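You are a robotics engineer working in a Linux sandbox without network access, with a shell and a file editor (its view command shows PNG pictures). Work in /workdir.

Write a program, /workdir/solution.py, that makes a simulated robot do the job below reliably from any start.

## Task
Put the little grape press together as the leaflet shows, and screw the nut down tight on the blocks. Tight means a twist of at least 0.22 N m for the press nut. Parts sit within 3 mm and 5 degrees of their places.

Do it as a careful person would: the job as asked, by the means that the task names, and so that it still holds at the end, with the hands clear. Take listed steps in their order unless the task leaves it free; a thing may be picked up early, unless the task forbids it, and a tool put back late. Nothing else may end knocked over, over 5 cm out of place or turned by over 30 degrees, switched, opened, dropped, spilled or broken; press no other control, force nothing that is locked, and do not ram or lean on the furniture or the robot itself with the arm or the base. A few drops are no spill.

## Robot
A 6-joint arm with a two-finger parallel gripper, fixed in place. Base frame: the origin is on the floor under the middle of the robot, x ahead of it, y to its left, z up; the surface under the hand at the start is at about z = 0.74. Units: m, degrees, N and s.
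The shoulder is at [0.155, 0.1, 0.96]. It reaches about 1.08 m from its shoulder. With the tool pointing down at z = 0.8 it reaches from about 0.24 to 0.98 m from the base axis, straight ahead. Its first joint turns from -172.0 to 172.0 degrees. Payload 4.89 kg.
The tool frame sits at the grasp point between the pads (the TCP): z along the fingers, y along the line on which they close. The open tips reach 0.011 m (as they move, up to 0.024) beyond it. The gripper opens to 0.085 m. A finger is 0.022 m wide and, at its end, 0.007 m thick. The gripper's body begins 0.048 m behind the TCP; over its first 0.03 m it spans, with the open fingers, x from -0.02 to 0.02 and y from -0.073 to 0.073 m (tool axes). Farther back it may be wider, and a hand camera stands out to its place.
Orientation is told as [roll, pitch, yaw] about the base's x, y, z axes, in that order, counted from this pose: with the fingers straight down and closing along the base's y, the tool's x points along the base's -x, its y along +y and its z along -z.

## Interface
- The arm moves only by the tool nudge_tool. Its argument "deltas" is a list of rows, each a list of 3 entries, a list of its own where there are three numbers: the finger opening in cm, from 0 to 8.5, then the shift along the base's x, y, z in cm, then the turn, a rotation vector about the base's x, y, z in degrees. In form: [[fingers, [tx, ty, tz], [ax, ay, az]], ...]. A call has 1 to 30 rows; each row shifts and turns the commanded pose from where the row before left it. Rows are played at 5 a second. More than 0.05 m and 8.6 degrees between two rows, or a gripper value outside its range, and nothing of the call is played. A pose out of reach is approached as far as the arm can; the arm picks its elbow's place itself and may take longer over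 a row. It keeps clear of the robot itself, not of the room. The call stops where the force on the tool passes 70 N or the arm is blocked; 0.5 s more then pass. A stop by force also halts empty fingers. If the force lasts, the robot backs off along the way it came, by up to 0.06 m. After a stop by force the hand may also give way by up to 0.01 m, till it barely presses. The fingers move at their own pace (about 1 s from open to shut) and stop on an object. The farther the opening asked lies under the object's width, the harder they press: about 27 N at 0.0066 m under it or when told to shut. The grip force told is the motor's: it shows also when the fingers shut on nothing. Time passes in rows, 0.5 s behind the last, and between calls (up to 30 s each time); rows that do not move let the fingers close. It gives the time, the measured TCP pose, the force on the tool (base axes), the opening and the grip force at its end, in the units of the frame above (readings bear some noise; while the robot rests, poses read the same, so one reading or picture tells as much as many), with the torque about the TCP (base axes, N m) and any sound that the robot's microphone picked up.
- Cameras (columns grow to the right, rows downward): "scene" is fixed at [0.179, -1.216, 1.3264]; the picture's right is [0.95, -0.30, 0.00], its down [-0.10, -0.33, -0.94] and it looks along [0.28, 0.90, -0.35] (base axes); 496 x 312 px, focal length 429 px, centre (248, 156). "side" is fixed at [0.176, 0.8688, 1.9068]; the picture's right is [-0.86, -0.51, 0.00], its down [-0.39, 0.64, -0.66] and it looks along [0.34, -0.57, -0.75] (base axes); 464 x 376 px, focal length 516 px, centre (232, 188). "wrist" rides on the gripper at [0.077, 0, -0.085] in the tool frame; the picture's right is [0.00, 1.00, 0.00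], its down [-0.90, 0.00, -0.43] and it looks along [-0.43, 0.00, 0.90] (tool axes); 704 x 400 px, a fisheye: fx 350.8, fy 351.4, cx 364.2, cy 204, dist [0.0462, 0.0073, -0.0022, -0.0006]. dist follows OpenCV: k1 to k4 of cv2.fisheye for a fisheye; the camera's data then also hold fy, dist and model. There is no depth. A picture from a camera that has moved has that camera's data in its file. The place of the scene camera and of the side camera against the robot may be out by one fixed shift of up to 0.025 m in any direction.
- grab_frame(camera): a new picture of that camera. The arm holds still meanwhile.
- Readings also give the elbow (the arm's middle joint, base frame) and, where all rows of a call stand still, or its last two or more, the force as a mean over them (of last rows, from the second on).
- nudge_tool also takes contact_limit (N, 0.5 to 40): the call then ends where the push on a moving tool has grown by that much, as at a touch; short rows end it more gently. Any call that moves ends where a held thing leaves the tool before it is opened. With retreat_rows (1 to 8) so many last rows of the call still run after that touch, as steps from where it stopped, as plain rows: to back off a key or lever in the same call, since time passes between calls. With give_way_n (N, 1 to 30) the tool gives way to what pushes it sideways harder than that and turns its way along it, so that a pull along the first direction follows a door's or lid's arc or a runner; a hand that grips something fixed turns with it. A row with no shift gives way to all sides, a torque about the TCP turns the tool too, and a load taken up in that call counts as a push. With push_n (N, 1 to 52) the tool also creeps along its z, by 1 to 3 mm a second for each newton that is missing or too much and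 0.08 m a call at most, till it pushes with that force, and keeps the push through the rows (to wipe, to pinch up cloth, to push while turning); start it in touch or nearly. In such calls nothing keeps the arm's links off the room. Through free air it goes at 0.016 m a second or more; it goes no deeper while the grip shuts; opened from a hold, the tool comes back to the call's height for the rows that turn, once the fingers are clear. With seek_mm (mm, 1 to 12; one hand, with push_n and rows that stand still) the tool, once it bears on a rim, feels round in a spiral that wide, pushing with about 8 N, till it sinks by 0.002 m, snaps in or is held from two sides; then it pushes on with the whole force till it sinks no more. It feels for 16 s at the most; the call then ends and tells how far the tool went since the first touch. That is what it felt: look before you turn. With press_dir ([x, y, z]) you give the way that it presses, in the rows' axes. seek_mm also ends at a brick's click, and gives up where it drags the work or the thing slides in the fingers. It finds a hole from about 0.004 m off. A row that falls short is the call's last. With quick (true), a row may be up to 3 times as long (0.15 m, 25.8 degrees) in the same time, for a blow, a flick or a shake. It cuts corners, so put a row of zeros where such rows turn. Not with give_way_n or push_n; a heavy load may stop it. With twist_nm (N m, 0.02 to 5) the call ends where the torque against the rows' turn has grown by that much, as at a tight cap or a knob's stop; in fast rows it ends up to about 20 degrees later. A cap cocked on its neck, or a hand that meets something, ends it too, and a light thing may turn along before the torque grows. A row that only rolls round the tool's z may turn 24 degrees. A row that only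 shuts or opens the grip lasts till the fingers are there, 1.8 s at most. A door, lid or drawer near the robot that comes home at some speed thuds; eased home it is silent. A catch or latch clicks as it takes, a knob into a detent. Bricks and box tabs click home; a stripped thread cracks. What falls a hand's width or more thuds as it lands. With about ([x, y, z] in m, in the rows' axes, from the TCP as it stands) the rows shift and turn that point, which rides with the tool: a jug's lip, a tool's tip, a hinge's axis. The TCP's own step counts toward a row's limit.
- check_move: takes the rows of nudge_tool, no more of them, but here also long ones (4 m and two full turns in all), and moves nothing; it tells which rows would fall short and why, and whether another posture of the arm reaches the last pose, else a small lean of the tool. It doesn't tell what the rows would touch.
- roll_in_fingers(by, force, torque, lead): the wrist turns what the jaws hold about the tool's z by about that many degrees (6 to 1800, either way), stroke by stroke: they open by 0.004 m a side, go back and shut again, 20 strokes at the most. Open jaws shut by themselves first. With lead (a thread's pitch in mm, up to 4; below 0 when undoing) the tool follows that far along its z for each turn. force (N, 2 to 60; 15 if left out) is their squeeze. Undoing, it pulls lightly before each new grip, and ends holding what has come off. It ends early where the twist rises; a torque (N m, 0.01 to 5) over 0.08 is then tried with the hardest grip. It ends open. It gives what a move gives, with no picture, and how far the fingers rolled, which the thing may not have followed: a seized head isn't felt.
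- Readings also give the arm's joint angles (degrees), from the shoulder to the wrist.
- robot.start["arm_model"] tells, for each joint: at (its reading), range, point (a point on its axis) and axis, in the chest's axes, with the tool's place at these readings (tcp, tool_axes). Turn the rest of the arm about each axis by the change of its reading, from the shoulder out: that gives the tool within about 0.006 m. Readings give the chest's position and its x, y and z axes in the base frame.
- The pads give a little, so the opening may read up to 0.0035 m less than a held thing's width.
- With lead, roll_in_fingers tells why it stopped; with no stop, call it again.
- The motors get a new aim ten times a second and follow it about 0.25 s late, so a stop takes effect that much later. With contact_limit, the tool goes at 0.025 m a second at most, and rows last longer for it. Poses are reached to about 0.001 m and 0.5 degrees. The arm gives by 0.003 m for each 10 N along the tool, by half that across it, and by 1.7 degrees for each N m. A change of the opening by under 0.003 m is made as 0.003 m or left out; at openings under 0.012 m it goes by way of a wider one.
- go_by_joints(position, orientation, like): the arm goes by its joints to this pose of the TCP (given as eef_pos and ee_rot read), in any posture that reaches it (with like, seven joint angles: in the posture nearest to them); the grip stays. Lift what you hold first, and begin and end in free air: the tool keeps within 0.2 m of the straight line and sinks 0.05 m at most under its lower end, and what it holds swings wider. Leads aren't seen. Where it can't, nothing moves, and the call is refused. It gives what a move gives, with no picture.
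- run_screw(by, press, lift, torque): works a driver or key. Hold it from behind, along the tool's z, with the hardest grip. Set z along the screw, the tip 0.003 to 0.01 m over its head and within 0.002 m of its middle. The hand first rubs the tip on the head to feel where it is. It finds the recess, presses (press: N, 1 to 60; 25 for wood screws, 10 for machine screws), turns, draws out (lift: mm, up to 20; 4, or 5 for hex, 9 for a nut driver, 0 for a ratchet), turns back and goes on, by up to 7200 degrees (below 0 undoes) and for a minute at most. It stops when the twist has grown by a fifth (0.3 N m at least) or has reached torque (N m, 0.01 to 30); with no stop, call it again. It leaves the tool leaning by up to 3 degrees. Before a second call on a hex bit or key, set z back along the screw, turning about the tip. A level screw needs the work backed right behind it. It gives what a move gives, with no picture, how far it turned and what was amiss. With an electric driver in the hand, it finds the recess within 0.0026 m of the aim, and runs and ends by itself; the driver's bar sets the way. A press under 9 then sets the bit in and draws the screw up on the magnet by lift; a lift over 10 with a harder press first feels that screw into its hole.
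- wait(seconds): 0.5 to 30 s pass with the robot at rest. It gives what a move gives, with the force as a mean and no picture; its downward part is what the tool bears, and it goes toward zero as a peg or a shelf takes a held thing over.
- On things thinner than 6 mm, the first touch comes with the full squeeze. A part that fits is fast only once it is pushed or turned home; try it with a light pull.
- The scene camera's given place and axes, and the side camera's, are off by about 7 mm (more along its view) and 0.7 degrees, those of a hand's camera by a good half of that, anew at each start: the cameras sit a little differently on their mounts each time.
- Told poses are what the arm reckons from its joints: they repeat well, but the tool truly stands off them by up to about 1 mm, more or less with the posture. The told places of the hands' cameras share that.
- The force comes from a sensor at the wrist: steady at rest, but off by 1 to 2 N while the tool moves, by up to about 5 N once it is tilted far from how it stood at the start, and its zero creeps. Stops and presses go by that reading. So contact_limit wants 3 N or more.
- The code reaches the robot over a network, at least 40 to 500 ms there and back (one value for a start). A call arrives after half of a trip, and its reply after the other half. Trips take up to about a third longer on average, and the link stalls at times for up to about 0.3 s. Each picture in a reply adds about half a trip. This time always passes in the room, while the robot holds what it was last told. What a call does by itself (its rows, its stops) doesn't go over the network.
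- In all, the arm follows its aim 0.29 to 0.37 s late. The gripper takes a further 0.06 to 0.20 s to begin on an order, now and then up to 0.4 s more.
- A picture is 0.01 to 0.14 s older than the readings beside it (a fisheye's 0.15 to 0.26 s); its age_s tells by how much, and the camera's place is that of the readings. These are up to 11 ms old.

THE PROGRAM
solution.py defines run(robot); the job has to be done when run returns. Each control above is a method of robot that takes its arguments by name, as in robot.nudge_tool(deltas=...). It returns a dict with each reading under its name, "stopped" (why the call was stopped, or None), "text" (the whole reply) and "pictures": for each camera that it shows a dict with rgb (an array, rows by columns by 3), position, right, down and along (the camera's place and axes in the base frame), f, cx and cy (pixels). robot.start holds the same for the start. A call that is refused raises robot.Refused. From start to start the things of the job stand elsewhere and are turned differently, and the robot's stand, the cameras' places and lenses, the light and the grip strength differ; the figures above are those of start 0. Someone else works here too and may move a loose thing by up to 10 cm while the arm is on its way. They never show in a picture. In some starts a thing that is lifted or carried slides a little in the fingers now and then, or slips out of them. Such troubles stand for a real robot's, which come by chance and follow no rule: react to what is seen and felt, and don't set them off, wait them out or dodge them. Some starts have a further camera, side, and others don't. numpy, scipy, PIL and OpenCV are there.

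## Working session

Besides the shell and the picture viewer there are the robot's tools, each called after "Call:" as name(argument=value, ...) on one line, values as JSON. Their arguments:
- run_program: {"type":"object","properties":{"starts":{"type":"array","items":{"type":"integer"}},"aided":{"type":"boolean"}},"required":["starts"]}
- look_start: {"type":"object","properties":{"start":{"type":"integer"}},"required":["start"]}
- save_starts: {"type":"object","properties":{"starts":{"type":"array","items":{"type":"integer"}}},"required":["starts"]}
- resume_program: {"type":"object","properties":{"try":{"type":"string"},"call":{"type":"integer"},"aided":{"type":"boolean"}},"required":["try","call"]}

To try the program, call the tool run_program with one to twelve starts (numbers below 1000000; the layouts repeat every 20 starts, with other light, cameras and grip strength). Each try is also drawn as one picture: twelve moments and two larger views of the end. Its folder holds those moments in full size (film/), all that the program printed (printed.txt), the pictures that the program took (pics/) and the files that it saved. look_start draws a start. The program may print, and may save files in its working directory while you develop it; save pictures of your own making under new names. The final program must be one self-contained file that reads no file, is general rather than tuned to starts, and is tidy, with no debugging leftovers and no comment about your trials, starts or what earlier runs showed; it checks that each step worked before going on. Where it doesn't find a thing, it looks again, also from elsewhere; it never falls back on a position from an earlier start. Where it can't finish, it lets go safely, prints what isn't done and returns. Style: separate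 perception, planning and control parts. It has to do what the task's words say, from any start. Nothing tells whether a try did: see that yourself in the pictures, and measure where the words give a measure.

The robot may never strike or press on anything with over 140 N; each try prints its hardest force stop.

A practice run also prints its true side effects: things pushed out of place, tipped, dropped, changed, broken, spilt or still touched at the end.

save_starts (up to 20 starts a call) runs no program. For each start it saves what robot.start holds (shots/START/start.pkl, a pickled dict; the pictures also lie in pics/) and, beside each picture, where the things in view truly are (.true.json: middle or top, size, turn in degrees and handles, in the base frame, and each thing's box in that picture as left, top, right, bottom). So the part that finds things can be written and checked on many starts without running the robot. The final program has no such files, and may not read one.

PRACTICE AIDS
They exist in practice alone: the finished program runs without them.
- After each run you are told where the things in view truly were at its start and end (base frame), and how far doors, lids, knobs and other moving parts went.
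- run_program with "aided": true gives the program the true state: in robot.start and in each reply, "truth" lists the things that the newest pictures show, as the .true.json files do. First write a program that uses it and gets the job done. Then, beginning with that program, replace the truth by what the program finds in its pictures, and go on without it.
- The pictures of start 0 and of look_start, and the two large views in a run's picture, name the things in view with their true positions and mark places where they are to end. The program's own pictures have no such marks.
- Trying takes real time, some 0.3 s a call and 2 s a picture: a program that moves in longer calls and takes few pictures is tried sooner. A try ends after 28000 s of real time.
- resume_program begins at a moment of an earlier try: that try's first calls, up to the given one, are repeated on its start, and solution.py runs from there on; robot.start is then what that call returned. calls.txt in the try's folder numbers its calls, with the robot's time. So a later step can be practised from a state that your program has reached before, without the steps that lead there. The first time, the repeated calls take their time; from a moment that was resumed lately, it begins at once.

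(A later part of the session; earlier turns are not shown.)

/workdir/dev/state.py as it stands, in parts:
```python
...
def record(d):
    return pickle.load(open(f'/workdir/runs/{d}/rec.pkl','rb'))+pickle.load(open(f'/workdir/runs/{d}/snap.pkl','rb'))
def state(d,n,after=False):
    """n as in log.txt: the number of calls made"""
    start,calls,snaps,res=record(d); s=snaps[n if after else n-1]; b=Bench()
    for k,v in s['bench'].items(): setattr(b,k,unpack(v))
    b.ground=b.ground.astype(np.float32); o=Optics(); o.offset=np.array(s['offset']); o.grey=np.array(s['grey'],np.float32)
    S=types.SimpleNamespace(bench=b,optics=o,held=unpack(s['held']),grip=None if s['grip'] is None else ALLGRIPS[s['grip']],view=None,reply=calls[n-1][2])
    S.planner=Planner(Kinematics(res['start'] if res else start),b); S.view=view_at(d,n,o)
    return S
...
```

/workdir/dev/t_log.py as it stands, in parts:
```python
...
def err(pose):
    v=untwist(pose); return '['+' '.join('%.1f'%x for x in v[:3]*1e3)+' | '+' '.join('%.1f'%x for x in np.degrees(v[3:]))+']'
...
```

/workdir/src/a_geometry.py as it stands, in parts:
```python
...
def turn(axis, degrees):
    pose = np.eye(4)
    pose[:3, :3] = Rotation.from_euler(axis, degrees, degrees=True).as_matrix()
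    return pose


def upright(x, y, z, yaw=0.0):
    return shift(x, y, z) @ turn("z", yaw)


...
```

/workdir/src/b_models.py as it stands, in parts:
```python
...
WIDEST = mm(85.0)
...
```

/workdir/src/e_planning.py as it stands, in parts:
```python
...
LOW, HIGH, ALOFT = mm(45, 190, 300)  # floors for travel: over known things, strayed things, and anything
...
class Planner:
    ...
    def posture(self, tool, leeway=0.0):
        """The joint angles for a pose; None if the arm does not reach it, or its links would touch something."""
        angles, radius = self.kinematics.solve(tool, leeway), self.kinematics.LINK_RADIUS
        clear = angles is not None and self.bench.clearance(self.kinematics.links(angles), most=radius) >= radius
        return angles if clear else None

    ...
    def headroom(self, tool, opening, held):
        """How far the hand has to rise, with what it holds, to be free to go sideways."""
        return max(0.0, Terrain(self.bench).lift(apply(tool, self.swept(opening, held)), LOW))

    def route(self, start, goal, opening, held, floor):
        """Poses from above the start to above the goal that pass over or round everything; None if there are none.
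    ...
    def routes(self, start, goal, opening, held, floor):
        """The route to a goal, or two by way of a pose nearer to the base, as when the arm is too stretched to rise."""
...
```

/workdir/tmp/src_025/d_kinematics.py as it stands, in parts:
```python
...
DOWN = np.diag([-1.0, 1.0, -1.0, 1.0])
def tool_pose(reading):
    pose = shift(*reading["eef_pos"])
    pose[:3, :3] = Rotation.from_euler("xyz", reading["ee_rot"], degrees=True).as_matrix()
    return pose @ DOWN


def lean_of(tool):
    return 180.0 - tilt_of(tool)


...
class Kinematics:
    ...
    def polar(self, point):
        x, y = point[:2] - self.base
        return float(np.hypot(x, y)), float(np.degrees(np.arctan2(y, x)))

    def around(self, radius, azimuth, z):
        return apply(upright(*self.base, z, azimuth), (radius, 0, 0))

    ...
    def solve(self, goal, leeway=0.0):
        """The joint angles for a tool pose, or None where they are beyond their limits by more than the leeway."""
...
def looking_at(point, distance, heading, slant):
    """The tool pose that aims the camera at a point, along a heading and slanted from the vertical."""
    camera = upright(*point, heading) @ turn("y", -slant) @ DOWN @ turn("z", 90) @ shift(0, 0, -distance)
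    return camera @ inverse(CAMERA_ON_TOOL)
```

```bash
cd /workdir && cat src/g_task.py
```

```text
class Lookout:
    """Takes the camera round, and keeps what is known of the bench up to date."""

    NEAR = 0.18  # how far from a spot things are sought when looking round it

    def __init__(self, arm, bench):
        self.arm, self.bench, self.kinematics = arm, bench, arm.kinematics

    def _views(self, poses, floor, most=None):
        views = []
        for pose in poses:
            if len(views) != most and self.arm.planner.posture(pose) is not None:
                with contextlib.suppress(NoWay):
                    self.arm.travel(pose, WIDEST, floor)
                    views.append(self.arm.look())
        return views

    def _sweep(self, wider=0):
        """Views from high above, over the table on both sides of the press."""
        middle = self.kinematics.polar(self.bench.press.middle)[1]
        stops = [(0.48, middle + side) for side in range(-48 - wider, 41 + wider, 22)]
        stops += [(0.72, middle + side) for side in range(38 + wider, -51 - wider, -17)]
        views = self._views((upright(*self.kinematics.around(radius, azimuth, self.bench.level + 0.41), azimuth)
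                             @ turn("y", 10) @ DOWN for radius, azimuth in stops), ALOFT)
        if not views:
            raise Trouble("the arm cannot take the camera over the table")
        return views

    def _circle(self, spot, floor):
        """Close views of a spot, from as many sides as the arm reaches."""
        azimuth = self.kinematics.polar(spot)[1]
        sides = ((0, 0), (0, 45), (-80, 25), (80, 25), (150, 25), (45, 45), (0, 25), (-45, 45))
        poses = (looking_at(spot, 0.32, azimuth + heading, slant) for heading, slant in sides)
        hand = hand_skin(WIDEST, coarse=True)
        return self._views((pose for pose in poses if self.bench.clearance(apply(pose, hand)) > 0.025), floor, 5)

    def _find_press(self):
        """Look where the fixed cameras show something red; failing that, all round."""
        base, level, pictures = self.kinematics.base, TABLE_GUESS + 0.05, self.arm.robot.start["pictures"]
        spots = [reddest_spot(View(pictures[name], Optics()), base, level) for name in pictures if name != "wrist"]
        for spot in spots + [self.kinematics.around(0.65, azimuth, level) for azimuth in (0, 45, 90, -45, -90)]:
            for distance in (0.48, 0.52):
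                if spot is not None:
                    spot, azimuth = np.array([*spot[:2], TABLE_GUESS]), self.kinematics.polar(spot)[1]
                    poses = [looking_at(spot, distance, azimuth, slant) for slant in (10, 20, 32)]
                    for view in self._views(poses, ALOFT, 1):
                        learn_grey([view], spot)
                        if press := find_press(view, spot):
                            return press
                        spot = reddest_spot(view, base, level)
        raise Trouble("the press is not to be seen")

    def _list_parts(self, views):
        """Add the missing things that the views show standing as they were laid out."""
        bench = self.bench

        def seek(wanted):
            known = bench.things()
            matches = [match for shape in dict.fromkeys(wanted) for match in find_outlines(
                views, Thing(shape, shift(0, 0, bench.level)), bench.press.middle, 0.72, 2 * len(wanted) + 3, known)]
            return pick_distinct(matches, wanted, known)

        for rack in seek([FULL_RACK]) if bench.rack is None else ():
            rack = measure(best_views(views, rack.middle, 0.1, 3), rack, [], freedom(4, 4, 0.5, yaw=4))[0]
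            bench.rack = Thing(RACK, rack.pose)
            bench.loose += [Thing(STAVE, rack.pose @ place) for place in RACK_PLACES]
        for shapes in ((HOOP,), (NUT,), (BLOCK, BOARD)):
            bench.loose += seek([shape for shape in bench.missing() if shape in shapes])

    def survey(self):
        """Find the press, learn how the camera sits on the hand, and find everything else."""
        bench = self.bench
        bench.press = self._find_press()
        centre = bench.press.pose[:3, 3]
        views = self._sweep()
        learn_grey(views, centre)
        bench.leaflet = find_leaflet(views, centre, self.kinematics.polar(centre)[1])
        close = self._circle(centre + (0, 0, PRESS_RING), HIGH)
        press, support = calibrate(close, views, bench.press) if len(close) > 2 else (None, 0.0)
        note("calibrated", len(close), support, press.pose[:3, 3], yaw_of(press.pose), untwist(self.arm.optics.offset))
        if support < 0.65:
            bench.press, self.arm.optics.offset = None, np.eye(4)
            raise Trouble("the press could not be measured")
        bench.press = press
        self._list_parts(views + close)
        bench.mark_ground()
        note("surveyed", bench.leaflet is not None, [shape.name for shape in bench.missing()])
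        if bench.missing():
            self.search()

    def _guesses(self, shape, spot):
        """The places near a spot into which a part of that shape may have fallen."""
        bench = self.bench
        guesses = [bench.goal(place) for place in bench.next_places() if place.shape is shape]
        if shape is STAVE and bench.rack:
            guesses += [Thing(STAVE, bench.rack.pose @ row @ shift(mm(x)))
                        for row in RACK_PLACES[3:6] for x in range(-78, 79, 13)]
        return [guess for guess in guesses if np.linalg.norm((guess.middle - spot)[:2]) < self.NEAR
                and not any(overlap(guess, part) for part in bench.loose)]

    def _locate_missing(self, views, spot):
        for shape in dict.fromkeys(self.bench.missing()):
            while shape in self.bench.missing():
                part, sure = locate(views, shape, self.bench.things(), spot, self.NEAR, self._guesses(shape, spot))
                note("    locate", shape.name, sure, part and err(part.pose))
                if sure < 0.45:
                    break
                self.bench.adopt(part)

    def _check(self, views, parts):
        """Measure anew those parts that lie open to the views, and give up any that are gone; tells if some were.

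        Fitted parts are not given up where the hoop cages them, or while several others are astray and may hide them.
        """
        bench, gone = self.bench, False
        steady = len(bench.missing()) > 1
        caged = (BOARD, BLOCK, STAVE) if any(part.shape is HOOP for part in bench.fitted) else ()
        for part in parts:
            others = bench.things(part)
            if best_views(views, part.middle, 0.03, 1) and not self.arm.planner.covered(part, others, mm(10, 25)):
                seen, sure = recognise(views, part, others, 2.0)
                note("    check", part.shape.name, sure, err(inverse(part.pose) @ seen.pose))
                if sure > 0.5 and part.shape not in caged:
                    part.pose = seen.pose
                    bench.adopt(part)
                elif sure < 0.35 and not (part in bench.fitted and (steady or part.shape in caged)):
                    bench.forget(part)
                    gone = True
        return gone

    def look_round(self, spot):
        """Look at a spot from several sides, find what is missing there, and check on what should be there."""
        bench, spot = self.bench, np.array([*spot[:2], self.bench.level])
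        tall = any(base and base.distance([spot + (0, 0, mm(30))])[0] < mm(40) for base in (bench.press, bench.rack))
        views = self._circle(spot + (0, 0, PRESS_RING if tall else mm(20)), HIGH)
        if len(views) < 2:
            return
        near = [part for part in bench.loose + bench.fitted if np.linalg.norm((part.middle - spot)[:2]) < self.NEAR]
        for base in (base for base in (bench.press, bench.rack) if base and base.distance([spot])[0] < self.NEAR):
            riders = bench.riders(base)
            if (pose := refind(views, base, riders, bench.things(base, *riders))) is not None:
                bench.relocate(base, pose)
            elif base is bench.press:
                near = [thing for thing in near if thing not in riders]
        self._locate_missing(views, spot)
        if self._check(views, near):
            self._locate_missing(views, spot)

    def search(self):
        """Look over the whole table for the missing parts, and closely wherever one might be."""
        bench = self.bench
        views = self._sweep(wider=20)
        self._list_parts(views)
        matches = [match for shape in dict.fromkeys(bench.missing()) for lie in LIES[shape] for match in find_outlines(
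            views, Thing(shape, raised(resting(shape, lie), bench.level)), bench.press.middle, 0.72, 3, bench.things())]
        spots = [thing.middle for thing, score in sorted(matches, key=lambda match: -match[1])
                 if score > 0.4 and bench.inland(thing.middle) > -0.2][:4]
        visited = []
        for spot in spots + [base.middle for base in (bench.press, bench.rack) if base]:
            if bench.missing() and all(np.linalg.norm((spot - other)[:2]) > 0.08 for other in visited):
                self.look_round(spot)
                visited.append(spot)


class Fitter:
    """Picks parts up and puts them in their places."""

    def __init__(self, arm, bench):
        self.arm, self.bench, self.planner = arm, bench, arm.planner

    def _confirm(self, part, slack):
        seen, sure = recognise([self.arm.look()], part, self.bench.things(part), slack)
        note("  confirm", part.shape.name, sure, err(inverse(part.pose) @ seen.pose))
        if sure < 0.45:
            self.bench.forget(part)
            raise Trouble(f"the {part.shape.name} is not where it was", part.middle)
        part.pose = seen.pose

    def pick(self, part, same, grip, askew):
        """Take a part up; gives False if it turns out to stand so that another grip has to be chosen."""
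        arm, name, reach = self.arm, part.shape.name, grip.askew(askew)
        part.pose = part.pose @ same
        arm.travel(raised(part.pose @ reach, HOVER), grip.approach)
        self._confirm(part, 3.0)
        tool = part.pose @ reach
        if self.planner.pick_cost(part, tool, grip) == np.inf:
            return False
        arm.feel(raised(tool, HOVER - mm(10)), tool, contact_limit=8)
        if gap(tool, arm.tool)[0] > mm(3):
            raise Trouble(f"the fingers met something on their way to the {name}", part.middle)
        self._confirm(part, 1.5)
        tips = shift(0, 0, tip_reach(grip.width))
        offset = untwist(inverse(arm.tool @ tips) @ part.pose @ reach @ tips)
        if np.abs(offset[:3]).max() > mm(4.5):
            raise Trouble(f"the {name} is not between the fingers", part.middle)
        arm.set_fingers(0.0)
        note("  shut", arm.opening, arm.reading["grasp_force"], err(twist(offset)))
        if not -mm(4) < arm.opening - grip.width < mm(2.5):
            arm.set_fingers(grip.approach)
            raise Trouble(f"the fingers did not close on the {name} as they should", part.middle)
        self.bench.forget(part)
        arm.grip = grip
        arm.held = Thing(part.shape, tips @ twist(offset * (1, 0, 1, 0, 1, 0)) @ inverse(grip.tool @ tips))
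        out = self.planner.way_out(part) @ arm.aim
        if not arm.feel(raised(arm.aim, mm(4)), raised(out, mm(4)), raised(out, mm(25)), contact_limit=10):
            self.let_go()
            raise Trouble(f"the {name} is caught", part.middle)
        if askew:
            self._see_hold(arm.look(), 1.0, 0.05)
        return True

    def _see_hold(self, view, slack, trust):
        """Measure how the held part lies in the fingers; gives it as it stands in the room."""
        arm, shape = self.arm, self.arm.held.shape
        part = Thing(shape, view.tool @ arm.held.pose)
        part, support = measure_hold(view, part, self.bench.things(), arm.grip.width, slack, trust)
        note("  hold", support, err(inverse(view.tool @ shift(0, 0, tip_reach(arm.grip.width))) @ part.pose @ arm.grip.tool @ shift(0, 0, tip_reach(arm.grip.width))))
        if support < 0.3:
            arm.set_fingers(0.0)
            raise Trouble(f"the {shape.name} cannot be made out between the fingers", part.middle)
        arm.held = Thing(shape, inverse(view.tool) @ part.pose)
        return part

    def _sight(self, place, slack, trust):
        """Measure the held part and the base of its place in one picture."""
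        bench, view = self.bench, self.arm.look()
        part = self._see_hold(view, slack, trust)
        if base := bench.base_of(place):
            seen, support = measure([view], base, bench.things(base) + [part], freedom(1, 1, 0.7, yaw=0.7))
            note("    base", support, err(inverse(base.pose) @ seen.pose), "off", err(inverse(seen.pose @ place.pose) @ part.pose))
            if support < 0.45:
                raise Trouble(f"the {base.shape.name} is not where it was", base.middle)
            bench.relocate(base, seen.pose)

    def put(self, place):
        """Line the held part up by sight, lower it till it bears, and let go once it sits."""
        arm, bench, name = self.arm, self.bench, place.shape.name

        def tool_at(height, aside=0.0):
            return raised(bench.goal(place).pose @ shift(0, aside), height) @ inverse(arm.held.pose)

        above, close = place.entry + mm(25), place.entry + mm(5)
        arm.travel(tool_at(above, place.aside))
        for slack in (1.0, 2.0):
            self._sight(place, slack, 0.02)
            if self.planner.place_cost(tool_at(0.0), arm.grip, least=-mm(1), leeway=4.0) == np.inf:
                raise Trouble(f"the {name} has slid in the fingers and needs a new grip", arm.carried.middle)
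            if arm.feel(tool_at(above, place.aside), tool_at(close), contact_limit=8):
                self._sight(place, 0.3, 0.22 if place.shape is STAVE else 0.06)  # a stave's foot is in shadow by now
                arm.feel(tool_at(close - mm(1)), tool_at(-place.play - mm(3)), pace=mm(2.5), contact_limit=5)
                note("  touch", err(inverse(bench.goal(place).pose) @ arm.carried.pose), arm.reading["wrist_force"])
                too_high = arm.carried.middle[2] > bench.goal(place).middle[2] + place.play + arm.grip.short
                if place.base and too_high and purchase(arm.held, arm.grip.width) > FIRM:
                    arm.seek()
                    note("  seek", err(inverse(bench.goal(place).pose) @ arm.carried.pose), arm.reading["stopped"])
                if bench.sits(arm.carried, place, place.doubt + arm.grip.short):
                    return self._leave(bench.goal(place))
            out = max(tool_at(close)[2, 3] - arm.aim[2, 3], 0.0) + mm(5)
            arm.feel(raised(arm.aim, out), tool_at(above, place.aside), contact_limit=15)
        raise Trouble(f"the {name} does not go into its place", arm.carried.middle)

    def let_go(self):
        self.arm.held = None
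        self.arm.set_fingers(self.arm.grip.release)

    def _leave(self, part):
        """Let go of a part that sits, and see from above that it stays."""
        self.let_go()
        self.bench.adopt(part)
        self.arm.rise(mm(40))
        seen, sure = recognise([self.arm.look()], part, self.bench.things(part), 1.5)
        note("  left", sure, err(inverse(part.pose) @ seen.pose))
        if sure < 0.45 or np.linalg.norm(seen.middle - part.middle) > (mm(7) if part.shape is NUT else mm(3)):
            raise Trouble(f"the {part.shape.name} may not have stayed in its place", part.middle)

    def shove(self, start, end):
        """Push gently along the table with shut fingers."""
        arm = self.arm
        arm.set_fingers(0.0)
        arm.travel(raised(start, HOVER))
        if arm.feel(raised(start, HOVER - mm(10)), start, contact_limit=6):
            arm.feel(blend(start, end, 0.02), end, contact_limit=5)
            arm.feel(shift(*mm(8) * unit((start - end)[:3, 3])) @ arm.aim)

    def set_aside(self):
        """Put the held part down somewhere safe; if no place will do, lower it where it is till it bears."""
        arm = self.arm
        arm.rise()
        try:
            if place := self.planner.set_down(arm.held, arm.grip):
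                self.put(place)
        finally:
            if arm.held:
                arm.feel(raised(arm.aim, self.bench.level - arm.carried.middle[2]), contact_limit=5)
                self.let_go()


class NutDriver:
    """Screws the nut down by its hub in strokes of half a turn, clockwise from above, and tightens it by feel."""

    PITCH = mm(1.75)
    TIGHT, SNUG = 0.5, 0.12  # N m; tight is over twice what the job asks, to allow for the sensor and for settling
    OPEN = mm(42)
    MOST_STROKES = 24

    def __init__(self, arm, bench):
        self.arm, self.bench = arm, bench

    def _tool(self, nut, height):
        """The pose that far above the grip on the hub, turned so that the wrist has room for a stroke."""
        middle = self.arm.kinematics.polar(nut.middle)[1] + 30
        heading = middle + wrap(yaw_of(nut.pose) - middle, 180)
        return upright(*self.bench.press.pose[:2, 3], nut.pose[2, 3] + height, heading) @ GRIPS[NUT][0].tool

    def _measure(self, nut):
        """Hover over the nut and see how it stands; gives how far it still is above the blocks."""
        arm, bench = self.arm, self.bench
        arm.move(self._tool(nut, mm(33)))
        view = arm.look()
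        press, support = measure([view], bench.press, bench.things(bench.press), freedom(0.7, 0.7, 0.1))
        if support > 0.5:
            bench.relocate(bench.press, press.pose)
        seen, sure = measure_nut(view, nut, bench.press, bench.things(nut))
        note("  nut", support, sure, err(inverse(nut.pose) @ seen.pose), (seen.pose[2, 3] - bench.level) * 1e3)
        if sure < 0.5:
            raise Trouble("the nut is not on the spindle as it should be", nut.middle)
        nut.pose = seen.pose
        return nut.pose[2, 3] - bench.level - STACK_TOP

    def _take(self, nut):
        arm, tool = self.arm, self._tool(nut, 0.0)
        arm.feel(self._tool(nut, mm(30)), tool, contact_limit=8)
        if gap(tool, arm.tool)[0] > mm(3):
            raise Trouble("the fingers met something on their way to the nut", nut.middle)
        arm.set_fingers(0.0)
        if abs(arm.opening - 2 * NUT_HUB) > mm(3):
            arm.set_fingers(self.OPEN)
            raise Trouble("the fingers did not close on the nut as they should", nut.middle)

    def _left(self, nut):
        """How many degrees the stroke can still go."""
        return wrap(lean_and_heading(self.arm.tool)[1] - self.arm.kinematics.polar(nut.middle)[1]) + 115

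    def _stroke(self, nut):
        """Turn briskly, pressing lightly, while the nut runs free, and by small steps once it bears.

        Gives the twist that is felt at the end. Where the fingers slip on the hub, they come up against the handle.
        """
        arm = self.arm
        self._take(nut)
        before, rest = self._left(nut), arm.reading["torque"][2]
        for step in range(60):
            arm.roll(-4.0)
            felt = arm.reading["torque"][2] - rest
            note("    turn", self._left(nut), felt, arm.opening, arm.reading["wrist_force"], arm.reading["stopped"])
            if step == 0 and felt < self.SNUG:
                arm.roll(-self._left(nut), push_n=4, twist_nm=self.SNUG)
                note("    run", self._left(nut), arm.reading["torque"][2] - rest, arm.reading["wrist_force"], arm.reading["stopped"])
            if felt >= self.TIGHT or self._left(nut) < 3:
                break
        turned = before - self._left(nut)
        nut.pose = raised(nut.pose @ turn("z", -turned), -self.PITCH * turned / 360)
        arm.set_fingers(self.OPEN)
        arm.move(raised(arm.aim, mm(33)))
        return felt

    def screw_down(self):
        nut, felt = next(part for part in self.bench.fitted if part.shape is NUT), 0.0
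        self.arm.travel(self._tool(nut, mm(45)), self.OPEN)
        for _ in range(self.MOST_STROKES):
            height = self._measure(nut)
            if felt < self.TIGHT:
                felt = self._stroke(nut)
            elif height < mm(2.5):
                return
            else:
                raise Trouble("the nut binds before it reaches the blocks", nut.middle)
        raise Trouble("the nut does not go down", nut.middle)


class Assembly:
    """Works through the leaflet, always from what is known of the bench, and looks again after any trouble."""

    PATIENCE = 14  # rounds in a row without a further part being fitted

    def __init__(self, robot):
        self.bench = Bench()
        self.planner = Planner(Kinematics(robot.start), self.bench)
        self.arm = Arm(robot, self.planner)
        self.lookout, self.fitter = Lookout(self.arm, self.bench), Fitter(self.arm, self.bench)
        self.driver = NutDriver(self.arm, self.bench)
        self.tight = False

    def _free(self, shape):
        """No part of this shape can be gripped: push one into the open, or else take a new look at them."""
        parts = self.bench.spares(shape)
        for part in parts:
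            if stroke := self.planner.shove(part):
                note("shove", err(stroke[0]), err(stroke[1]))
                self.fitter.shove(*stroke)
                self.bench.forget(part)
                raise Trouble(f"a {shape.name} had to be pushed into the open", self.arm.tool[:3, 3])
        for part in parts[:2]:
            self.bench.forget(part)
        raise Trouble(f"no {shape.name} can be taken to its place", parts[0].middle if parts else None)

    def _fit_next(self, places):
        shape = places[0].shape
        transfer = self.planner.next_transfer(places)
        if transfer is None:
            return self._free(shape)
        note("plan", shape.name, transfer.place.base and transfer.place.base.name, transfer.askew, err(transfer.grip.tips), err(transfer.place.pose))
        self.planner.setbacks[transfer.grip] += 1
        if self.fitter.pick(transfer.part, transfer.same, transfer.grip, transfer.askew):
            self.fitter.put(transfer.place)
            self.planner.setbacks.clear()
            if shape is STAVE and self.bench.next_places()[0].shape is HOOP:
                self.lookout.look_round(self.bench.press.middle)

    def _advance(self):
        if self.bench.press is None:
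            self.lookout.survey()
        elif places := self.bench.next_places():
            self._fit_next(places)
        else:
            self.driver.screw_down()
            self.tight = True
            self.lookout.look_round(self.bench.press.middle)

    def _recover(self, trouble):
        if self.arm.held:
            self.fitter.set_aside()
        self.arm.rise(mm(40))
        if self.bench.press is not None:
            if trouble.spot is not None:
                self.lookout.look_round(trouble.spot)
            if self.bench.missing():
                self.lookout.search()

    @property
    def done(self):
        return self.tight and not self.bench.next_places()

    def work(self):
        trouble, most, rounds = None, 0, 0
        while not self.done and rounds < self.PATIENCE:
            try:
                if trouble:
                    self._recover(trouble)
                trouble = None
                self._advance()
            except Trouble as latest:
                print(f"Trouble: {latest}.")
                note("TROUBLE", latest, latest.spot)
                trouble = latest
            rounds = 0 if len(self.bench.fitted) > most else rounds + 1
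            most = max(most, len(self.bench.fitted))

    def finish(self):
        """Leave nothing in the hand, take it clear, and tell how the job stands."""
        with contextlib.suppress(Trouble):
            if self.arm.held:
                self.fitter.set_aside()
        self.arm.rise(mm(40))
        left = collections.Counter(PARTS) - collections.Counter(part.shape for part in self.bench.fitted)
        undone = [f"{count} x {shape.name} not fitted" for shape, count in left.items()]
        undone += [] if self.tight else ["the nut is not screwed tight"]
        print("Not done: " + "; ".join(undone) + "." if undone else "The press is together and its nut is tight.")


def run(robot):
    assembly = Assembly(robot)
    try:
        assembly.work()
    except robot.Refused as refusal:
        print(f"The robot refused a call: {refusal}")
    finally:
        assembly.finish()
```

```bash
cd /workdir && cat dev/state.py && cat dev/t_drop.py && cat dev/build.py && cat > tmp/q2.py <<'E'
exec(open('dev/state.py').read())
d='028_start29'
s,c,_,_=record(d); S=state(d,len(c)); pl=S.planner; k=pl.kinematics
print(S.bench.press.middle,k.polar(S.bench.press.middle),k.base)
for j in (-1,-2,-3):
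    tool=tool_pose(c[j][2]); print(c[j][0],err(tool),k.polar(tool[:3,3]),lean_of(tool),k.solve(tool,30), c[j][2]['joint angles'])
    goal=looking_at(S.bench.press.middle,.32,k.polar(S.bench.press.middle)[1],0)
    print('goal',pl.posture(goal),err(goal))
    stop=tool.copy(); stop[:3,3]=k.around(.55,k.polar(tool[:3,3])[1],S.bench.level+.3)
    print('stop',k.solve(stop,30),pl.route(tool,stop,WIDEST,None,LOW) is not None, pl.route(stop,goal,WIDEST,None,HIGH) is not None, pl.headroom(tool,WIDEST,None))
E
python3 tmp/q2.py; tail -30 runs/028_start29/log.txt
```

```text
"""Recorded tries: the program's state before a call, and that call's picture"""
exec(open('/workdir/dev/load.py').read())
import types
SHAPES={s.name:s for s in (BLOCK,BOARD,STAVE,RACK,HOOP,FULL_RACK,NUT,PRESS,LEAFLET)}
ALLGRIPS=[g for d in (GRIPS,MORE_GRIPS) for v in d.values() for g in v]
def unpack(x):
    if isinstance(x,list): return [unpack(y) for y in x]
    if isinstance(x,tuple) and x[0]=='T': return Thing(SHAPES[x[1]],x[2])
    if isinstance(x,tuple) and x[0]=='A': return np.array(x[1])
    return x
@functools.lru_cache(maxsize=3)
def record(d):
    return pickle.load(open(f'/workdir/runs/{d}/rec.pkl','rb'))+pickle.load(open(f'/workdir/runs/{d}/snap.pkl','rb'))
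def state(d,n,after=False):
    """n as in log.txt: the number of calls made"""
    start,calls,snaps,res=record(d); s=snaps[n if after else n-1]; b=Bench()
    for k,v in s['bench'].items(): setattr(b,k,unpack(v))
    b.ground=b.ground.astype(np.float32); o=Optics(); o.offset=np.array(s['offset']); o.grey=np.array(s['grey'],np.float32)
    S=types.SimpleNamespace(bench=b,optics=o,held=unpack(s['held']),grip=None if s['grip'] is None else ALLGRIPS[s['grip']],view=None,reply=calls[n-1][2])
    S.planner=Planner(Kinematics(res['start'] if res else start),b); S.view=view_at(d,n,o)
    return S
def view_at(d,n,o):
    start,calls,_,_=record(d)
    if calls[n-1][0]!='grab_frame': return None
    w=next((c[2]['gripper_width'] for c in calls[:n][::-1] if 'gripper_width' in c[2]),start['gripper_width']); p=calls[n-1][2]['pictures']['wrist']
    return View(dict(p,rgb=cv2.imdecode(p['rgb'],1)),o,w)
def looks(d,lo=1,hi=10**9): return [n+1 for n,c in enumerate(record(d)[1]) if c[0]=='grab_frame' and lo<=n+1<=hi]
def save(ims,cols=2,scale=1.0): cv2.imwrite('/workdir/tmp/v.png',mont(ims,cols,scale,cv2.INTER_AREA))
def label(im,t): im=im.copy(); cv2.putText(im,str(t),(5,20),0,.7,(255,0,0),2); return im
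# practice only: let parts fall at random moments, and skip the screwing
_R=[None]; _LEFT=[None,None]; _P={'stave':.22,'block':.35,'half board':.4,'hoop':.4,'nut':.5}; _N=[0]
NutDriver.screw_down=lambda self:None
_get=Recorder.__getattr__
def _dropping(s,name):
    call=_get(s,name)
    if name!='nudge_tool': return call
    def f(**kw):
        arm=_A[0].arm
        if _R[0] is None: _R[0]=np.random.default_rng(int(abs(s.start['pictures']['scene']['position'][0])*1e6))
        if not arm.held: _LEFT[:]=None,None; return call(**kw)
        if _LEFT[0] is None:
            _LEFT[0]=True; _LEFT[1]=int(_R[0].integers(6,48)) if _R[0].uniform()<_P[arm.held.shape.name] and not _N[0] else None
            _N[0]=max(_N[0]-1,0)
        rows=kw['deltas']
        if _LEFT[1] is None or kw.get('contact_limit')==5 or 'seek_mm' in kw: return call(**kw)
        if _LEFT[1]>=len(rows)-1: _LEFT[1]-=len(rows)-1; return call(**kw)
        k=_LEFT[1]; _LEFT[1]=None; _N[0]=2; rows=[list(r) for r in rows[:k+3]]
        for r in rows[k:]: r[0]=100*arm.grip.width+.6
        note('FORCED',arm.held.shape.name,k,len(kw['deltas']),kw.get('contact_limit'))
        return dict(call(**dict(kw,deltas=rows)),stopped='the held thing left the tool')
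    return f
Recorder.__getattr__=_dropping
"""build.py [--final | tail.py ...]: concatenate the sources, and optional development tails, into solution.py"""
import glob,sys,re
s=''.join(open(f).read() for f in sorted(glob.glob('/workdir/src/[a-z]_*.py')))
if sys.argv[1:]==['--final']:
    s=re.sub(r'(?m)^ *note\(.*\)\n','',s); assert not re.search(r'\b(note|err)\(',s)
else:
    for f in sys.argv[1:]: s+='\n\n'+open(f).read()
open('/workdir/solution.py','w').write(s); compile(s,'solution.py','exec'); print(len(s.splitlines()),'lines')
[0.58699537 0.61567289 0.82515728] (0.8102860494204487, 49.43890772408346) [6.01e-02 8.80e-05]
nudge_tool [664.1 655.9 932.8 | 156.9 -73.4 19.6] (0.8915746627983548, 47.35506322509397) 14.103126454414593 [ 42.52712059  73.05479974   4.53688841  77.17433459 104.1427239
 -87.26300469] [42.5, 74.6, 0.0, 1.4, 75.6, 104.1, -87.2]
goal None [608.7 641.0 1036.3 | 65.3 -141.8 14.8]
stop [ 39.46627808   8.9178051   96.92752157 106.1937533  104.08409584
 -90.42102127] True False 0.0
nudge_tool [665.5 657.4 907.5 | 156.9 -73.4 19.6] (0.8936264461977387, 47.354190428391306) 14.103126454414593 [ 42.53763889  71.45243222  11.54927223  82.58127913 104.14267826
 -87.25205534] [42.5, 71.7, 0.0, 11.0, 82.3, 104.1, -87.2]
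goal None [608.7 641.0 1036.3 | 65.3 -141.8 14.8]
stop [ 39.46540288   8.91770315  96.92770056 106.19405    104.08409079
 -90.42192414] True False 0.0
nudge_tool [665.0 657.3 867.7 | 156.7 -73.4 19.6] (0.8932142088793706, 47.37343612947376) 14.201379427785326 [ 42.5795589   70.03695884  20.24730782  89.74529637 104.23734921
 -87.1828014 ] [42.6, 70.3, 0.0, 19.6, 89.4, 104.2, -87.2]
goal None [608.7 641.0 1036.3 | 65.3 -141.8 14.8]
stop [ 39.52776038   8.98308956  96.83397982 106.04783742 104.18380296
 -90.33277394] True False 0.0
    try: _run(rec)
         ~~~~^^^^^
  File "solution.py", line 2293, in run
    assembly.work()
    ~~~~~~~~~~~~~^^
  File "solution.py", line 2268, in work
    self._recover(trouble)
    ~~~~~~~~~~~~~^^^^^^^^^
  File "solution.py", line 2257, in _recover
    self.lookout.search()
    ~~~~~~~~~~~~~~~~~~~^^
  File "solution.py", line 1972, in search
    self._list_parts(views)
    ~~~~~~~~~~~~~~~~^^^^^^^
  File "solution.py", line 1896, in _list_parts
    bench.loose += seek([shape for shape in bench.missing() if shape in shapes])
                   ~~~~^^^^^^^^^^^^^^^^^^^^^^^^^^^^^^^^^^^^^^^^^^^^^^^^^^^^^^^^^
  File "solution.py", line 1887, in seek
    matches = [match for shape in dict.fromkeys(wanted) for match in find_outlines(
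                                                                     ~~~~~~~~~~~~~^
        views, Thing(shape, shift(0, 0, bench.level)), bench.press.middle, 0.72, 2 * len(wanted) + 3, known)]
        ^^^^^^^^^^^^^^^^^^^^^^^^^^^^^^^^^^^^^^^^^^^^^^^^^^^^^^^^^^^^^^^^^^^^^^^^^^^^^^^^^^^^^^^^^^^^^^^^^^^^
  File "solution.py", line 758, in find_outlines
    picture = mosaic(views, [(view.likeness(shape.colour) + 1) * view.clear for view in views], grid)
  File "solution.py", line 654, in mosaic
    return (total / weights).astype(np.float32)
           ^^^^^^^^^^^^^^^^^^^^^^^^
AttributeError: 'float' object has no attribute 'astype'

 44 cpu 23.8 rss 417
```

```bash
cd /workdir && cat > tmp/q2.py <<'E'
exec(open('dev/state.py').read())
for d in ('028_start29','028_start32'):
  s,c,_,_=record(d); S=state(d,len(c)); pl=S.planner; k=pl.kinematics; b=S.bench
  for j in (-1,-2,-3):
    tool=tool_pose(c[j][2]); az=k.polar(b.press.middle)[1]
    goals=[(upright(*k.around(.48,az-48,b.level+.41),az-48)@turn('y',10)@DOWN,ALOFT)]+[(looking_at(b.press.middle,.32,az+h,s),HIGH) for h,s in ((0,45),(-80,25),(80,25),(0,25))]
    print(d,j,[(pl.posture(g) is not None, pl.route(tool,g,WIDEST,None,f) is not None, pl.routes(tool,g,WIDEST,None,f) is not None) for g,f in goals])
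E
python3 tmp/q2.py; cat src/c_perception.py | sed -n 1,330p
```

```text
028_start29 -1 [(True, False, True), (True, True, True), (True, True, True), (True, True, True), (True, True, True)]
028_start29 -2 [(True, False, True), (True, True, True), (True, True, True), (True, True, True), (True, True, True)]
028_start29 -3 [(True, False, True), (True, False, True), (True, False, True), (True, False, True), (True, False, True)]
028_start32 -1 [(True, False, True), (True, False, True), (True, False, True), (True, False, True), (True, False, True)]
028_start32 -2 [(True, False, True), (True, False, True), (True, False, True), (True, False, True), (True, False, True)]
028_start32 -3 [(True, False, True), (True, False, True), (True, False, True), (True, False, True), (True, False, True)]


# ======================================================================================
# Perception
# ======================================================================================

def ramp(values, low, high):
    return np.clip((values - low) / (high - low), 0.0, 1.0)


def sample(image, pixels, interpolation=cv2.INTER_LINEAR):
    """Look up an image at an array of pixels; outside it reads zero."""
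    flat = pixels.reshape(-1, 2).astype(np.float32)
    grid = np.resize(flat, (-(-len(flat) // 1024), 1024, 2))
    values = cv2.remap(image, grid, None, interpolation).reshape(-1, *image.shape[2:])
    return values[:len(flat)].reshape(*pixels.shape[:-1], *image.shape[2:])


class Optics:
    """What is learnt about a camera: how it really sits on its mount, and its colour cast."""

    def __init__(self):
        self.offset, self.grey = np.eye(4), np.zeros(2, np.float32)


class View:
    """One picture. For the wrist camera, the opening tells where the fingers hide it."""

    def __init__(self, picture, optics, opening=None):
        axes = np.array([picture[name] for name in ("right", "down", "along")]).T
        self.told = shift(*picture["position"])
        self.told[:3, :3] = Rotation.from_matrix(axes).as_matrix()
        self.picture, self.optics, self.opening = picture, optics, opening
        self.focal = np.array([picture["f"], picture.get("fy", picture["f"])])
        self.centre = np.array([picture["cx"], picture["cy"]])
        self.distortion = np.array(picture["dist"]) if picture.get("model") == "fisheye" else None
        self.rgb = np.asarray(picture["rgb"])
        self.size = np.array(self.rgb.shape[1::-1])
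        self._likenesses, self._edge_fields = {}, {}

    @property
    def pose(self):
        return self.told @ self.optics.offset

    @property
    def eye(self):
        return self.pose[:3, 3]

    @property
    def tool(self):
        return self.told @ inverse(CAMERA_ON_TOOL)

    @property
    def hand(self):
        return [] if self.opening is None else [hand_at(self.tool, self.opening)]

    def _bend(self, angle):
        if self.distortion is None:
            return np.tan(np.minimum(angle, 1.4))
        return angle * np.polyval([*self.distortion[::-1], 1.0], np.minimum(angle, 1.4) ** 2)

    def project(self, points, pose=None):
        local = apply(inverse(self.pose if pose is None else pose), points)
        aside = np.hypot(local[..., 0], local[..., 1]) + 1e-12
        scale = self._bend(np.arctan2(aside, local[..., 2])) / aside
        return local[..., :2] * scale[..., None] * self.focal + self.centre

    def rays(self, pixels):
        flat = (pixels - self.centre) / self.focal
        aside, table = np.linalg.norm(flat, axis=-1) + 1e-12, np.linspace(0, 1.4, 600)
        angle = np.interp(aside, self._bend(table), table)
        local = np.concatenate([flat * (np.sin(angle) / aside)[..., None], np.cos(angle)[..., None]], -1)
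        return local @ self.pose[:3, :3].T

    def shows(self, pixels, margin=2.0):
        return np.all((pixels > margin) & (pixels < self.size - 1 - margin), axis=-1)

    def image(self):
        return cv2.GaussianBlur(self.rgb.astype(np.float32), (0, 0), 0.6)

    def clear(self):
        """One where the hand hides nothing, zero elsewhere."""
        columns, rows = np.meshgrid(*(np.arange(1.5, size, 4) for size in self.size))
        rays = self.rays(np.stack([columns, rows], -1).reshape(-1, 2))
        free = np.isinf(cast(self.hand, self.eye, rays, mm(2))[0]).reshape(rows.shape)
        return cv2.resize(free.astype(np.float32), tuple(self.size))

    @property
    def chroma(self):
        """The logarithms of red over green and of green over blue."""
        levels = np.log(cv2.GaussianBlur(self.image, (0, 0), 0.6) + 6.0)
        return levels[..., :2] - levels[..., 1:]

    def _likeness(self, colour):
        redness, yellowness = np.moveaxis(self.chroma - self.optics.grey, -1, 0)
        reddish = ramp(redness - 1.6 * yellowness, -0.1, 0.15)
        if colour == RED:
            likeness = reddish * ramp(redness, 0.15, 0.35)
        else:
            warmth = (yellowness + 0.5 * redness) * (0.85 + 0.35 * ramp(self.image[..., 0], 130, 220))
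            likeness = (1 - reddish) * ramp(warmth, 0.15, 0.31) * ramp(redness, -0.03, 0.05)
        return ((2 * likeness - 1) * self.clear).astype(np.float32)

    def likeness(self, colour):
        """From -1 to 1, how much each pixel has that colour; zero where the hand is."""
        key = colour, *self.optics.grey
        if key not in self._likenesses:
            self._likenesses[key] = self._likeness(colour)
        return self._likenesses[key]

    def edge_field(self, blur):
        """How strongly edges run each way: the two traceless parts of the structure tensor."""
        if blur not in self._edge_fields:
            across, down = (cv2.Sobel(self.image, cv2.CV_32F, *order, scale=0.125) for order in ((1, 0), (0, 1)))
            xx, yy, xy = (across * across).sum(2), (down * down).sum(2), (across * down).sum(2)
            field = np.dstack([xx - yy, 2 * xy]) / (xx + yy + 60.0)[..., None]
            self._edge_fields[blur] = cv2.GaussianBlur(field, (0, 0), blur)
        return self._edge_fields[blur]


# ---- Finding things by their colour and outline ----------------------------------------

def square_grid(centre, half, step, z):
    line = np.arange(-half, half + 1) * step
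    x, y = np.meshgrid(centre[0] + line, centre[1] + line)
    return np.stack([x, y, np.full(x.shape, z)], -1)


def mosaic(views, images, grid):
    """Blend one image of each view on a level grid, favouring the views from straight above."""
    total, weights = 0.0, 1e-9
    for view, image in zip(views, images):
        pixels = view.project(grid)
        weight = sample(view.clear, pixels) * unit(view.eye - grid)[..., 2] ** 6
        total, weights = total + weight * sample(image, pixels), weights + weight
    return (total / weights).astype(np.float32)


def learn_grey(views, centre):
    """Take the colour cast from the bare table, which is most of what lies round the press."""
    grid = square_grid(centre, 30, 0.01, centre[2]).reshape(-1, 3)
    grid = grid[np.linalg.norm(grid - centre, axis=1) > 0.14]
    found = [sample(view.chroma, view.project(grid))[sample(view.clear, view.project(grid)) > 0.9] for view in views]
    found = np.vstack(found)
    grey = np.percentile(found, 35, axis=0)
    for _ in range(5):
        grey = found[np.linalg.norm(found - grey, axis=1) < 0.06].mean(0)
    views[0].optics.grey = grey.astype(np.float32)


def reddest_spot(view, base, level):
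    """Where, within the arm's reach, a view shows the largest red thing; None if there is none."""
    grid = square_grid(base, 100, 0.01, level)
    redness = ndimage.gaussian_filter(np.maximum(sample(view.likeness(RED), view.project(grid)), 0), 6)
    redness *= np.abs(np.linalg.norm(grid[..., :2] - base, axis=-1) - 0.65) < 0.35
    return grid.reshape(-1, 3)[redness.argmax()] if redness.max() > 0.3 else None


def find_leaflet(views, centre, facing):
    """The leaflet, from the white bar that its lower margin makes on the table; it faces the robot."""
    step, half = mm(4), 62
    grid = square_grid(centre, 190, step, centre[2])
    brightness = [view.image.min(2) / np.median(view.image.min(2)[view.clear > 0.9]) for view in views]
    picture = mosaic(views, brightness, grid)
    picture = np.clip(picture / np.percentile(picture[np.linalg.norm(grid - centre, axis=-1) < 0.25], 80), 0.92, 1.5)
    best = (0.03, None)
    for yaw in facing - 90 + np.arange(-70, 71, 2):
        x, y = np.moveaxis(apply(turn("z", -yaw), square_grid((0, 0), half, step, 0))[..., :2] / MM, -1, 0)
        zones = [(abs(x) < 210) & (y > 2) & (y < 16), (abs(x) < 210) & (y < -2) & (y > -20),
                 (abs(x - 232) < 10) & (abs(y - 8) < 12), (abs(x + 232) < 10) & (abs(y - 8) < 12)]
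        inside, *round_it = (cv2.filter2D(picture, -1, (zone / zone.sum()).astype(np.float32)) for zone in zones)
        score = (np.mean(round_it, 0) + np.max(round_it, 0)) / -2 + inside
        score[np.linalg.norm(grid - centre, axis=-1) > 0.5] = 0
        if score.max() > best[0]:
            best = score.max(), Thing(LEAFLET, upright(*grid.reshape(-1, 3)[score.argmax()], yaw))
    return best[1]


def cell_size(shape):
    return mm(2.0) if shape.ball[1] < mm(90) else mm(3.0)


def outline_kernel(shape, pose, eye):
    """The shape's outline on the level through its middle: positive inside, negative on a band round it."""
    step, middle = cell_size(shape), apply(pose, shape.ball[0])
    half = int(1.3 * shape.ball[1] / step) + 5

    def shadow(points):
        points = apply(pose, points)
        points = eye + (points - eye) * ((middle[2] - eye[2]) / (points[:, 2] - eye[2]))[:, None]
        cells = np.clip(np.round((points[:, :2] - middle[:2]) / step).astype(int) + half, 0, 2 * half)
        mask = np.zeros((2 * half + 1, 2 * half + 1), np.uint8)
        mask[cells[:, 1], cells[:, 0]] = 1
        return cv2.morphologyEx(mask, cv2.MORPH_CLOSE, np.ones((3, 3), np.uint8))

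    inside, whole = shadow(shape.skin(step, shape.colour)), shadow(shape.skin(step))
    band = cv2.dilate(whole, cv2.getStructuringElement(cv2.MORPH_ELLIPSE, (9, 9))) - whole
    return (inside / inside.sum() - band / band.sum()).astype(np.float32) / 2


def best_views(views, point, radius, count):
    """The views that show the surroundings of a point whole, near and from above."""
    ring = point + radius * np.array([(0, 0, 0), (1, 0, 0), (-1, 0, 0), (0, 1, 0), (0, -1, 0)])
    ranked = []
    for view in views:
        sight, shown = view.eye - point, sample(view.clear, view.project(ring)).mean()
        if shown > 0.7:
            ranked.append((shown ** 4 * unit(sight)[2] ** 2 / np.linalg.norm(sight), len(ranked), view))
    return [view for *_, view in sorted(ranked, reverse=True)[:count]]


def turned_on_spot(thing, degrees):
    return about(thing.middle, turn("z", degrees)) @ thing.pose


def match_outline(views, guess, spread, turns=range(0, 360, 10)):
    """Shift and turn a thing on the table till its outline fits best; gives it with its score, 1 at most."""
    shape, step = guess.shape, cell_size(guess.shape)
    views, slack = best_views(views, guess.middle, 0.6 * shape.ball[1], 3), int(spread / step)
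    best, flats = (guess, 0.0), None
    for degrees in turns if views else ():
        pose = turned_on_spot(guess, degrees)
        kernels = [outline_kernel(shape, pose, view.eye) for view in views]
        if flats is None:
            grid = square_grid(guess.middle, len(kernels[0]) // 2 + slack, step, guess.middle[2])
            flats = [sample(view.likeness(shape.colour), view.project(grid)) for view in views]
        scores = np.mean([cv2.matchTemplate(flat, kernel, cv2.TM_CCORR) for flat, kernel in zip(flats, kernels)], 0)
        if scores.max() > best[1]:
            row, column = np.array(np.unravel_index(scores.argmax(), scores.shape)) - slack
            best = Thing(shape, shift(column * step, row * step) @ pose), float(scores.max())
    return best


def find_outlines(views, model, centre, radius, count, known=()):
    """The likeliest free places, within a radius, for things that rest like the model: (thing, score) pairs."""
    shape, step = model.shape, cell_size(model.shape)
    grid = square_grid(centre, int((radius + shape.ball[1]) / step), step, model.middle[2])
    above = model.middle + (0, 0, 1.0)
    kernel = np.mean([outline_kernel(shape, turned_on_spot(model, angle), above) for angle in range(0, 360, 30)], 0)
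    picture = mosaic(views, [(view.likeness(shape.colour) + 1) * view.clear for view in views], grid)
    promise = cv2.filter2D(picture, -1, kernel) * (np.linalg.norm(grid[..., :2] - centre[:2], axis=-1) < radius)
    peaks = (promise == ndimage.maximum_filter(promise, int(mm(36) / step))) & (promise > 0.1)
    spots = grid[peaks][np.argsort(-promise[peaks])]
    guesses = (Thing(shape, shift(*(spot - model.middle)) @ model.pose) for spot in spots)
    guesses = (guess for guess in guesses if not any(thing.distance([guess.middle])[0] < mm(12) for thing in known))
    return [match_outline(views, guess, mm(24)) for guess in itertools.islice(guesses, count)]


def overlap(first, second):
    """Whether one thing reaches well into the other."""
    if np.linalg.norm(first.middle - second.middle) > first.shape.ball[1] + second.shape.ball[1]:
        return False
    core = apply(first.pose, first.shape.layer(mm(-20), mm(-3), 160))
    return min(second.distance(first.skin(mm(6))).min(), second.distance(core).min() - mm(3)) < mm(-3.5)


def pick_distinct(matches, wanted, known, least=0.55):
    """The best matches that do not share a place, as many of each shape as are wanted."""
    found = []
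    for thing, score in sorted(matches, key=lambda match: -match[1]):
        missing = wanted.count(thing.shape) > sum(other.shape is thing.shape for other in found)
        if score > least and missing and not any(overlap(thing, other) for other in found + known):
            found.append(thing)
    return found


# ---- Measuring a thing by its edges -----------------------------------------------------

def freedom(x=0.0, y=0.0, z=0.0, roll=0.0, pitch=0.0, yaw=0.0):
    """How far a pose may be off along and about the axes of a frame, given in mm and degrees."""
    return np.concatenate([np.array([x, y, z]) * MM, np.radians([roll, pitch, yaw])]) + 1e-7


def displaced(thing, frame, step):
    return Thing(thing.shape, frame @ twist(step) @ inverse(frame) @ thing.pose)


BESIDE = 2.5  # pixels from an edge at which the colour on either side of it is read


def edges_in_view(view, thing, others, margin):
    """The thing's edge points that the view shows.

    Gives them in its frame and as pixels, their normals in the picture, and which of their sides are its wood.
    """
    local, tangents = thing.shape.edges(apply(inverse(thing.pose), view.eye))
    points, tangents = apply(thing.pose, local), tangents @ thing.pose[:3, :3].T
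    pixels, rays = view.project(points), unit(points - view.eye)
    distance = np.linalg.norm(points - view.eye, axis=1)
    shown = view.shows(pixels, margin + 2) & (np.linalg.norm(np.cross(rays, tangents), axis=1) > 0.25)
    shown &= cast([thing], view.eye, rays, mm(-0.5))[0] > distance
    shown &= cast(others, view.eye, rays, mm(-0.2))[0] > distance - mm(1)
    shown &= cast(others, view.eye, rays, mm(0.8))[0] > distance - mm(12)
    shown &= cast(view.hand, view.eye, rays, mm(0.5))[0] > distance
    along = unit(view.project(points + 1e-4 * tangents) - pixels)[shown]
    pixels, normals = pixels[shown], np.stack([-along[:, 1], along[:, 0]], 1)
    wooden = [cast([thing], view.eye, view.rays(pixels + way * BESIDE * normals))[1] == WOOD for way in (-1, 1)]
    return local[shown], pixels, normals, wooden


def plausibility(view, pixels, normals, wooden):
    """Near 1 where edges have wood on the sides where they should, and small elsewhere; points go along axis -2."""
    weight = np.ones(pixels.shape[:-1])
    for way, side in zip((-1, 1), wooden):
        if side.any():
            likeness = sample(view.likeness(WOOD), pixels + way * BESIDE * normals)
            weight = np.minimum(weight, np.where(side, 0.15 + 0.85 * ramp(likeness, -0.9, 0.0), 1.0))
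    return weight


def match_edges(view, thing, others, reach):
    """Look across each shown edge point, up to so many pixels, for the edge in the picture."""
    local, pixels, normals, wooden = edges_in_view(view, thing, others, reach)
    if not len(local):
        return local, pixels, normals, 0
    offsets = np.arange(-reach - 1, reach + 1.01, 0.5)
    across = pixels + offsets[:, None, None] * normals
    along = np.stack([normals[:, 1], -normals[:, 0]], 1)
    profile = np.mean([sample(view.image, across + aside * along, cv2.INTER_CUBIC) for aside in (-1.5, 0, 1.5)], 0)
    slope = np.linalg.norm(profile[2:] - profile[:-2], axis=2)
    before, here, after, offsets = slope[:-2], slope[1:-1], slope[2:], offsets[2:-2]
    strength = here * plausibility(view, across[2:-2], normals, wooden) ** 2
    merit = ((here > before) & (here >= after) & (strength > 4)) * np.sqrt(strength)
    merit *= np.exp(-(offsets / reach) ** 2)[:, None]
    found = np.flatnonzero(merit.max(0) > 0)
    peak = merit[:, found].argmax(0)
    before, here, after = before[peak, found], here[peak, found], after[peak, found]
    offset = offsets[peak] + 0.25 * (before - after) / (before - 2 * here + after - 1e-9)
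```

```bash
cd /workdir && python3 dev/build.py dev/t_log.py && awk 'length>120 && !/note\(/ {print FILENAME": "FNR": "length}' src/*.py; cat dev/t_log.py; nproc; free -g
```

```text
2379 lines
src/e_planning.py: 169: 121
src/e_planning.py: 357: 122
import pickle, time, traceback
def err(pose):
    v=untwist(pose); return '['+' '.join('%.1f'%x for x in v[:3]*1e3)+' | '+' '.join('%.1f'%x for x in np.degrees(v[3:]))+']'
_LOG=[]; _CALLS=[]; _SNAP=[]; _A=[None]; _RESUME=None
SHAPES={s.name:s for s in (BLOCK,BOARD,STAVE,RACK,HOOP,FULL_RACK,NUT,PRESS,LEAFLET)}
def note(*a):
    f=lambda x: '%.3g'%x if isinstance(x,(float,np.floating)) else str(np.round(x,4 if np.abs(x).max(initial=0)<.02 else 3).tolist()) if isinstance(x,np.ndarray) else str(x)[:90]
    _LOG.append('%3d '%len(_CALLS)+' '.join(map(f,a)))
def _pack(x):
    if isinstance(x,Thing): return ('T',x.shape.name,x.pose.tolist())
    if isinstance(x,Shape): return ('S',x.name)
    if isinstance(x,list): return [_pack(y) for y in x]
    if isinstance(x,np.ndarray): return ('A',x.tolist())
    return x
def _unpack(x):
    if isinstance(x,list): return [_unpack(y) for y in x]
    if isinstance(x,tuple) and x[0]=='T': return Thing(SHAPES[x[1]],x[2])
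    if isinstance(x,tuple) and x[0]=='S': return SHAPES[x[1]]
    if isinstance(x,tuple) and x[0]=='A': return np.array(x[1])
    return x
_ALLGRIPS=[g for d in (GRIPS,MORE_GRIPS) for v in d.values() for g in v]
def snapshot(A):
    return dict(bench={k:_pack(v) for k,v in vars(A.bench).items()},offset=A.arm.optics.offset.tolist(),grey=A.arm.optics.grey.tolist(),asked=float(A.arm.asked_opening),
                held=_pack(A.arm.held),grip=A.arm.grip and _ALLGRIPS.index(A.arm.grip))
def restore(A,s):
    for k,v in s['bench'].items(): setattr(A.bench,k,_unpack(v))
    A.bench.ground=A.bench.ground.astype(np.float32)
    A.arm.optics.offset=np.array(s['offset']); A.arm.optics.grey=np.array(s['grey'],np.float32); A.arm.asked_opening=s['asked']
    A.arm.held=_unpack(s['held']); A.arm.grip=None if s['grip'] is None else _ALLGRIPS[s['grip']]
class Recorder:
    def __init__(s,r): s._r=r; s.start=r.start; s.Refused=r.Refused
    def __getattr__(s,name):
        def call(**kw):
            _SNAP.append(snapshot(_A[0]))
            rep=getattr(s._r,name)(**kw); keep=dict(rep)
            keep['pictures']={k:dict(p,rgb=cv2.imencode('.png',np.asarray(p['rgb']))[1]) for k,p in (rep.get('pictures') or {}).items()}
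            _CALLS.append((name,kw,keep))
            if rep.get('stopped') and not {'contact_limit','twist_nm','seek_mm'}&set(kw) or 'heard' in rep.get('text',''): note('!!',name,(rep.get('stopped') or '')[:60],[l for l in rep['text'].splitlines() if 'heard' in l])
            return rep
        return call
_init=Assembly.__init__
def _new_init(self,robot):
    if _RESUME: robot.start=dict(_RESUME['start'],**{k:v for k,v in robot.start.items() if k!='arm_model'})
    _init(self,robot); _A[0]=self
    if _RESUME: self.arm.kinematics.__init__(_RESUME['start']); restore(self,_RESUME)
Assembly.__init__=_new_init
_run=run
def run(robot):
    t=time.process_time(); rec=Recorder(robot)
    try: _run(rec)
    except Exception: _LOG.append(traceback.format_exc()); print(_LOG[-1][-600:])
    finally:
        note('cpu',time.process_time()-t,'rss',__import__('resource').getrusage(0).ru_maxrss/1e3); _SNAP.append(snapshot(_A[0]))
        open('log.txt','w').write('\n'.join(_LOG)+'\n'); pickle.dump((rec.start,_CALLS),open('rec.pkl','wb')); pickle.dump((_SNAP,_RESUME),open('snap.pkl','wb'))
2
               total        used        free      shared  buff/cache   available
Mem:               3           0           3           0           0           3
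Swap:              0           0           0
```

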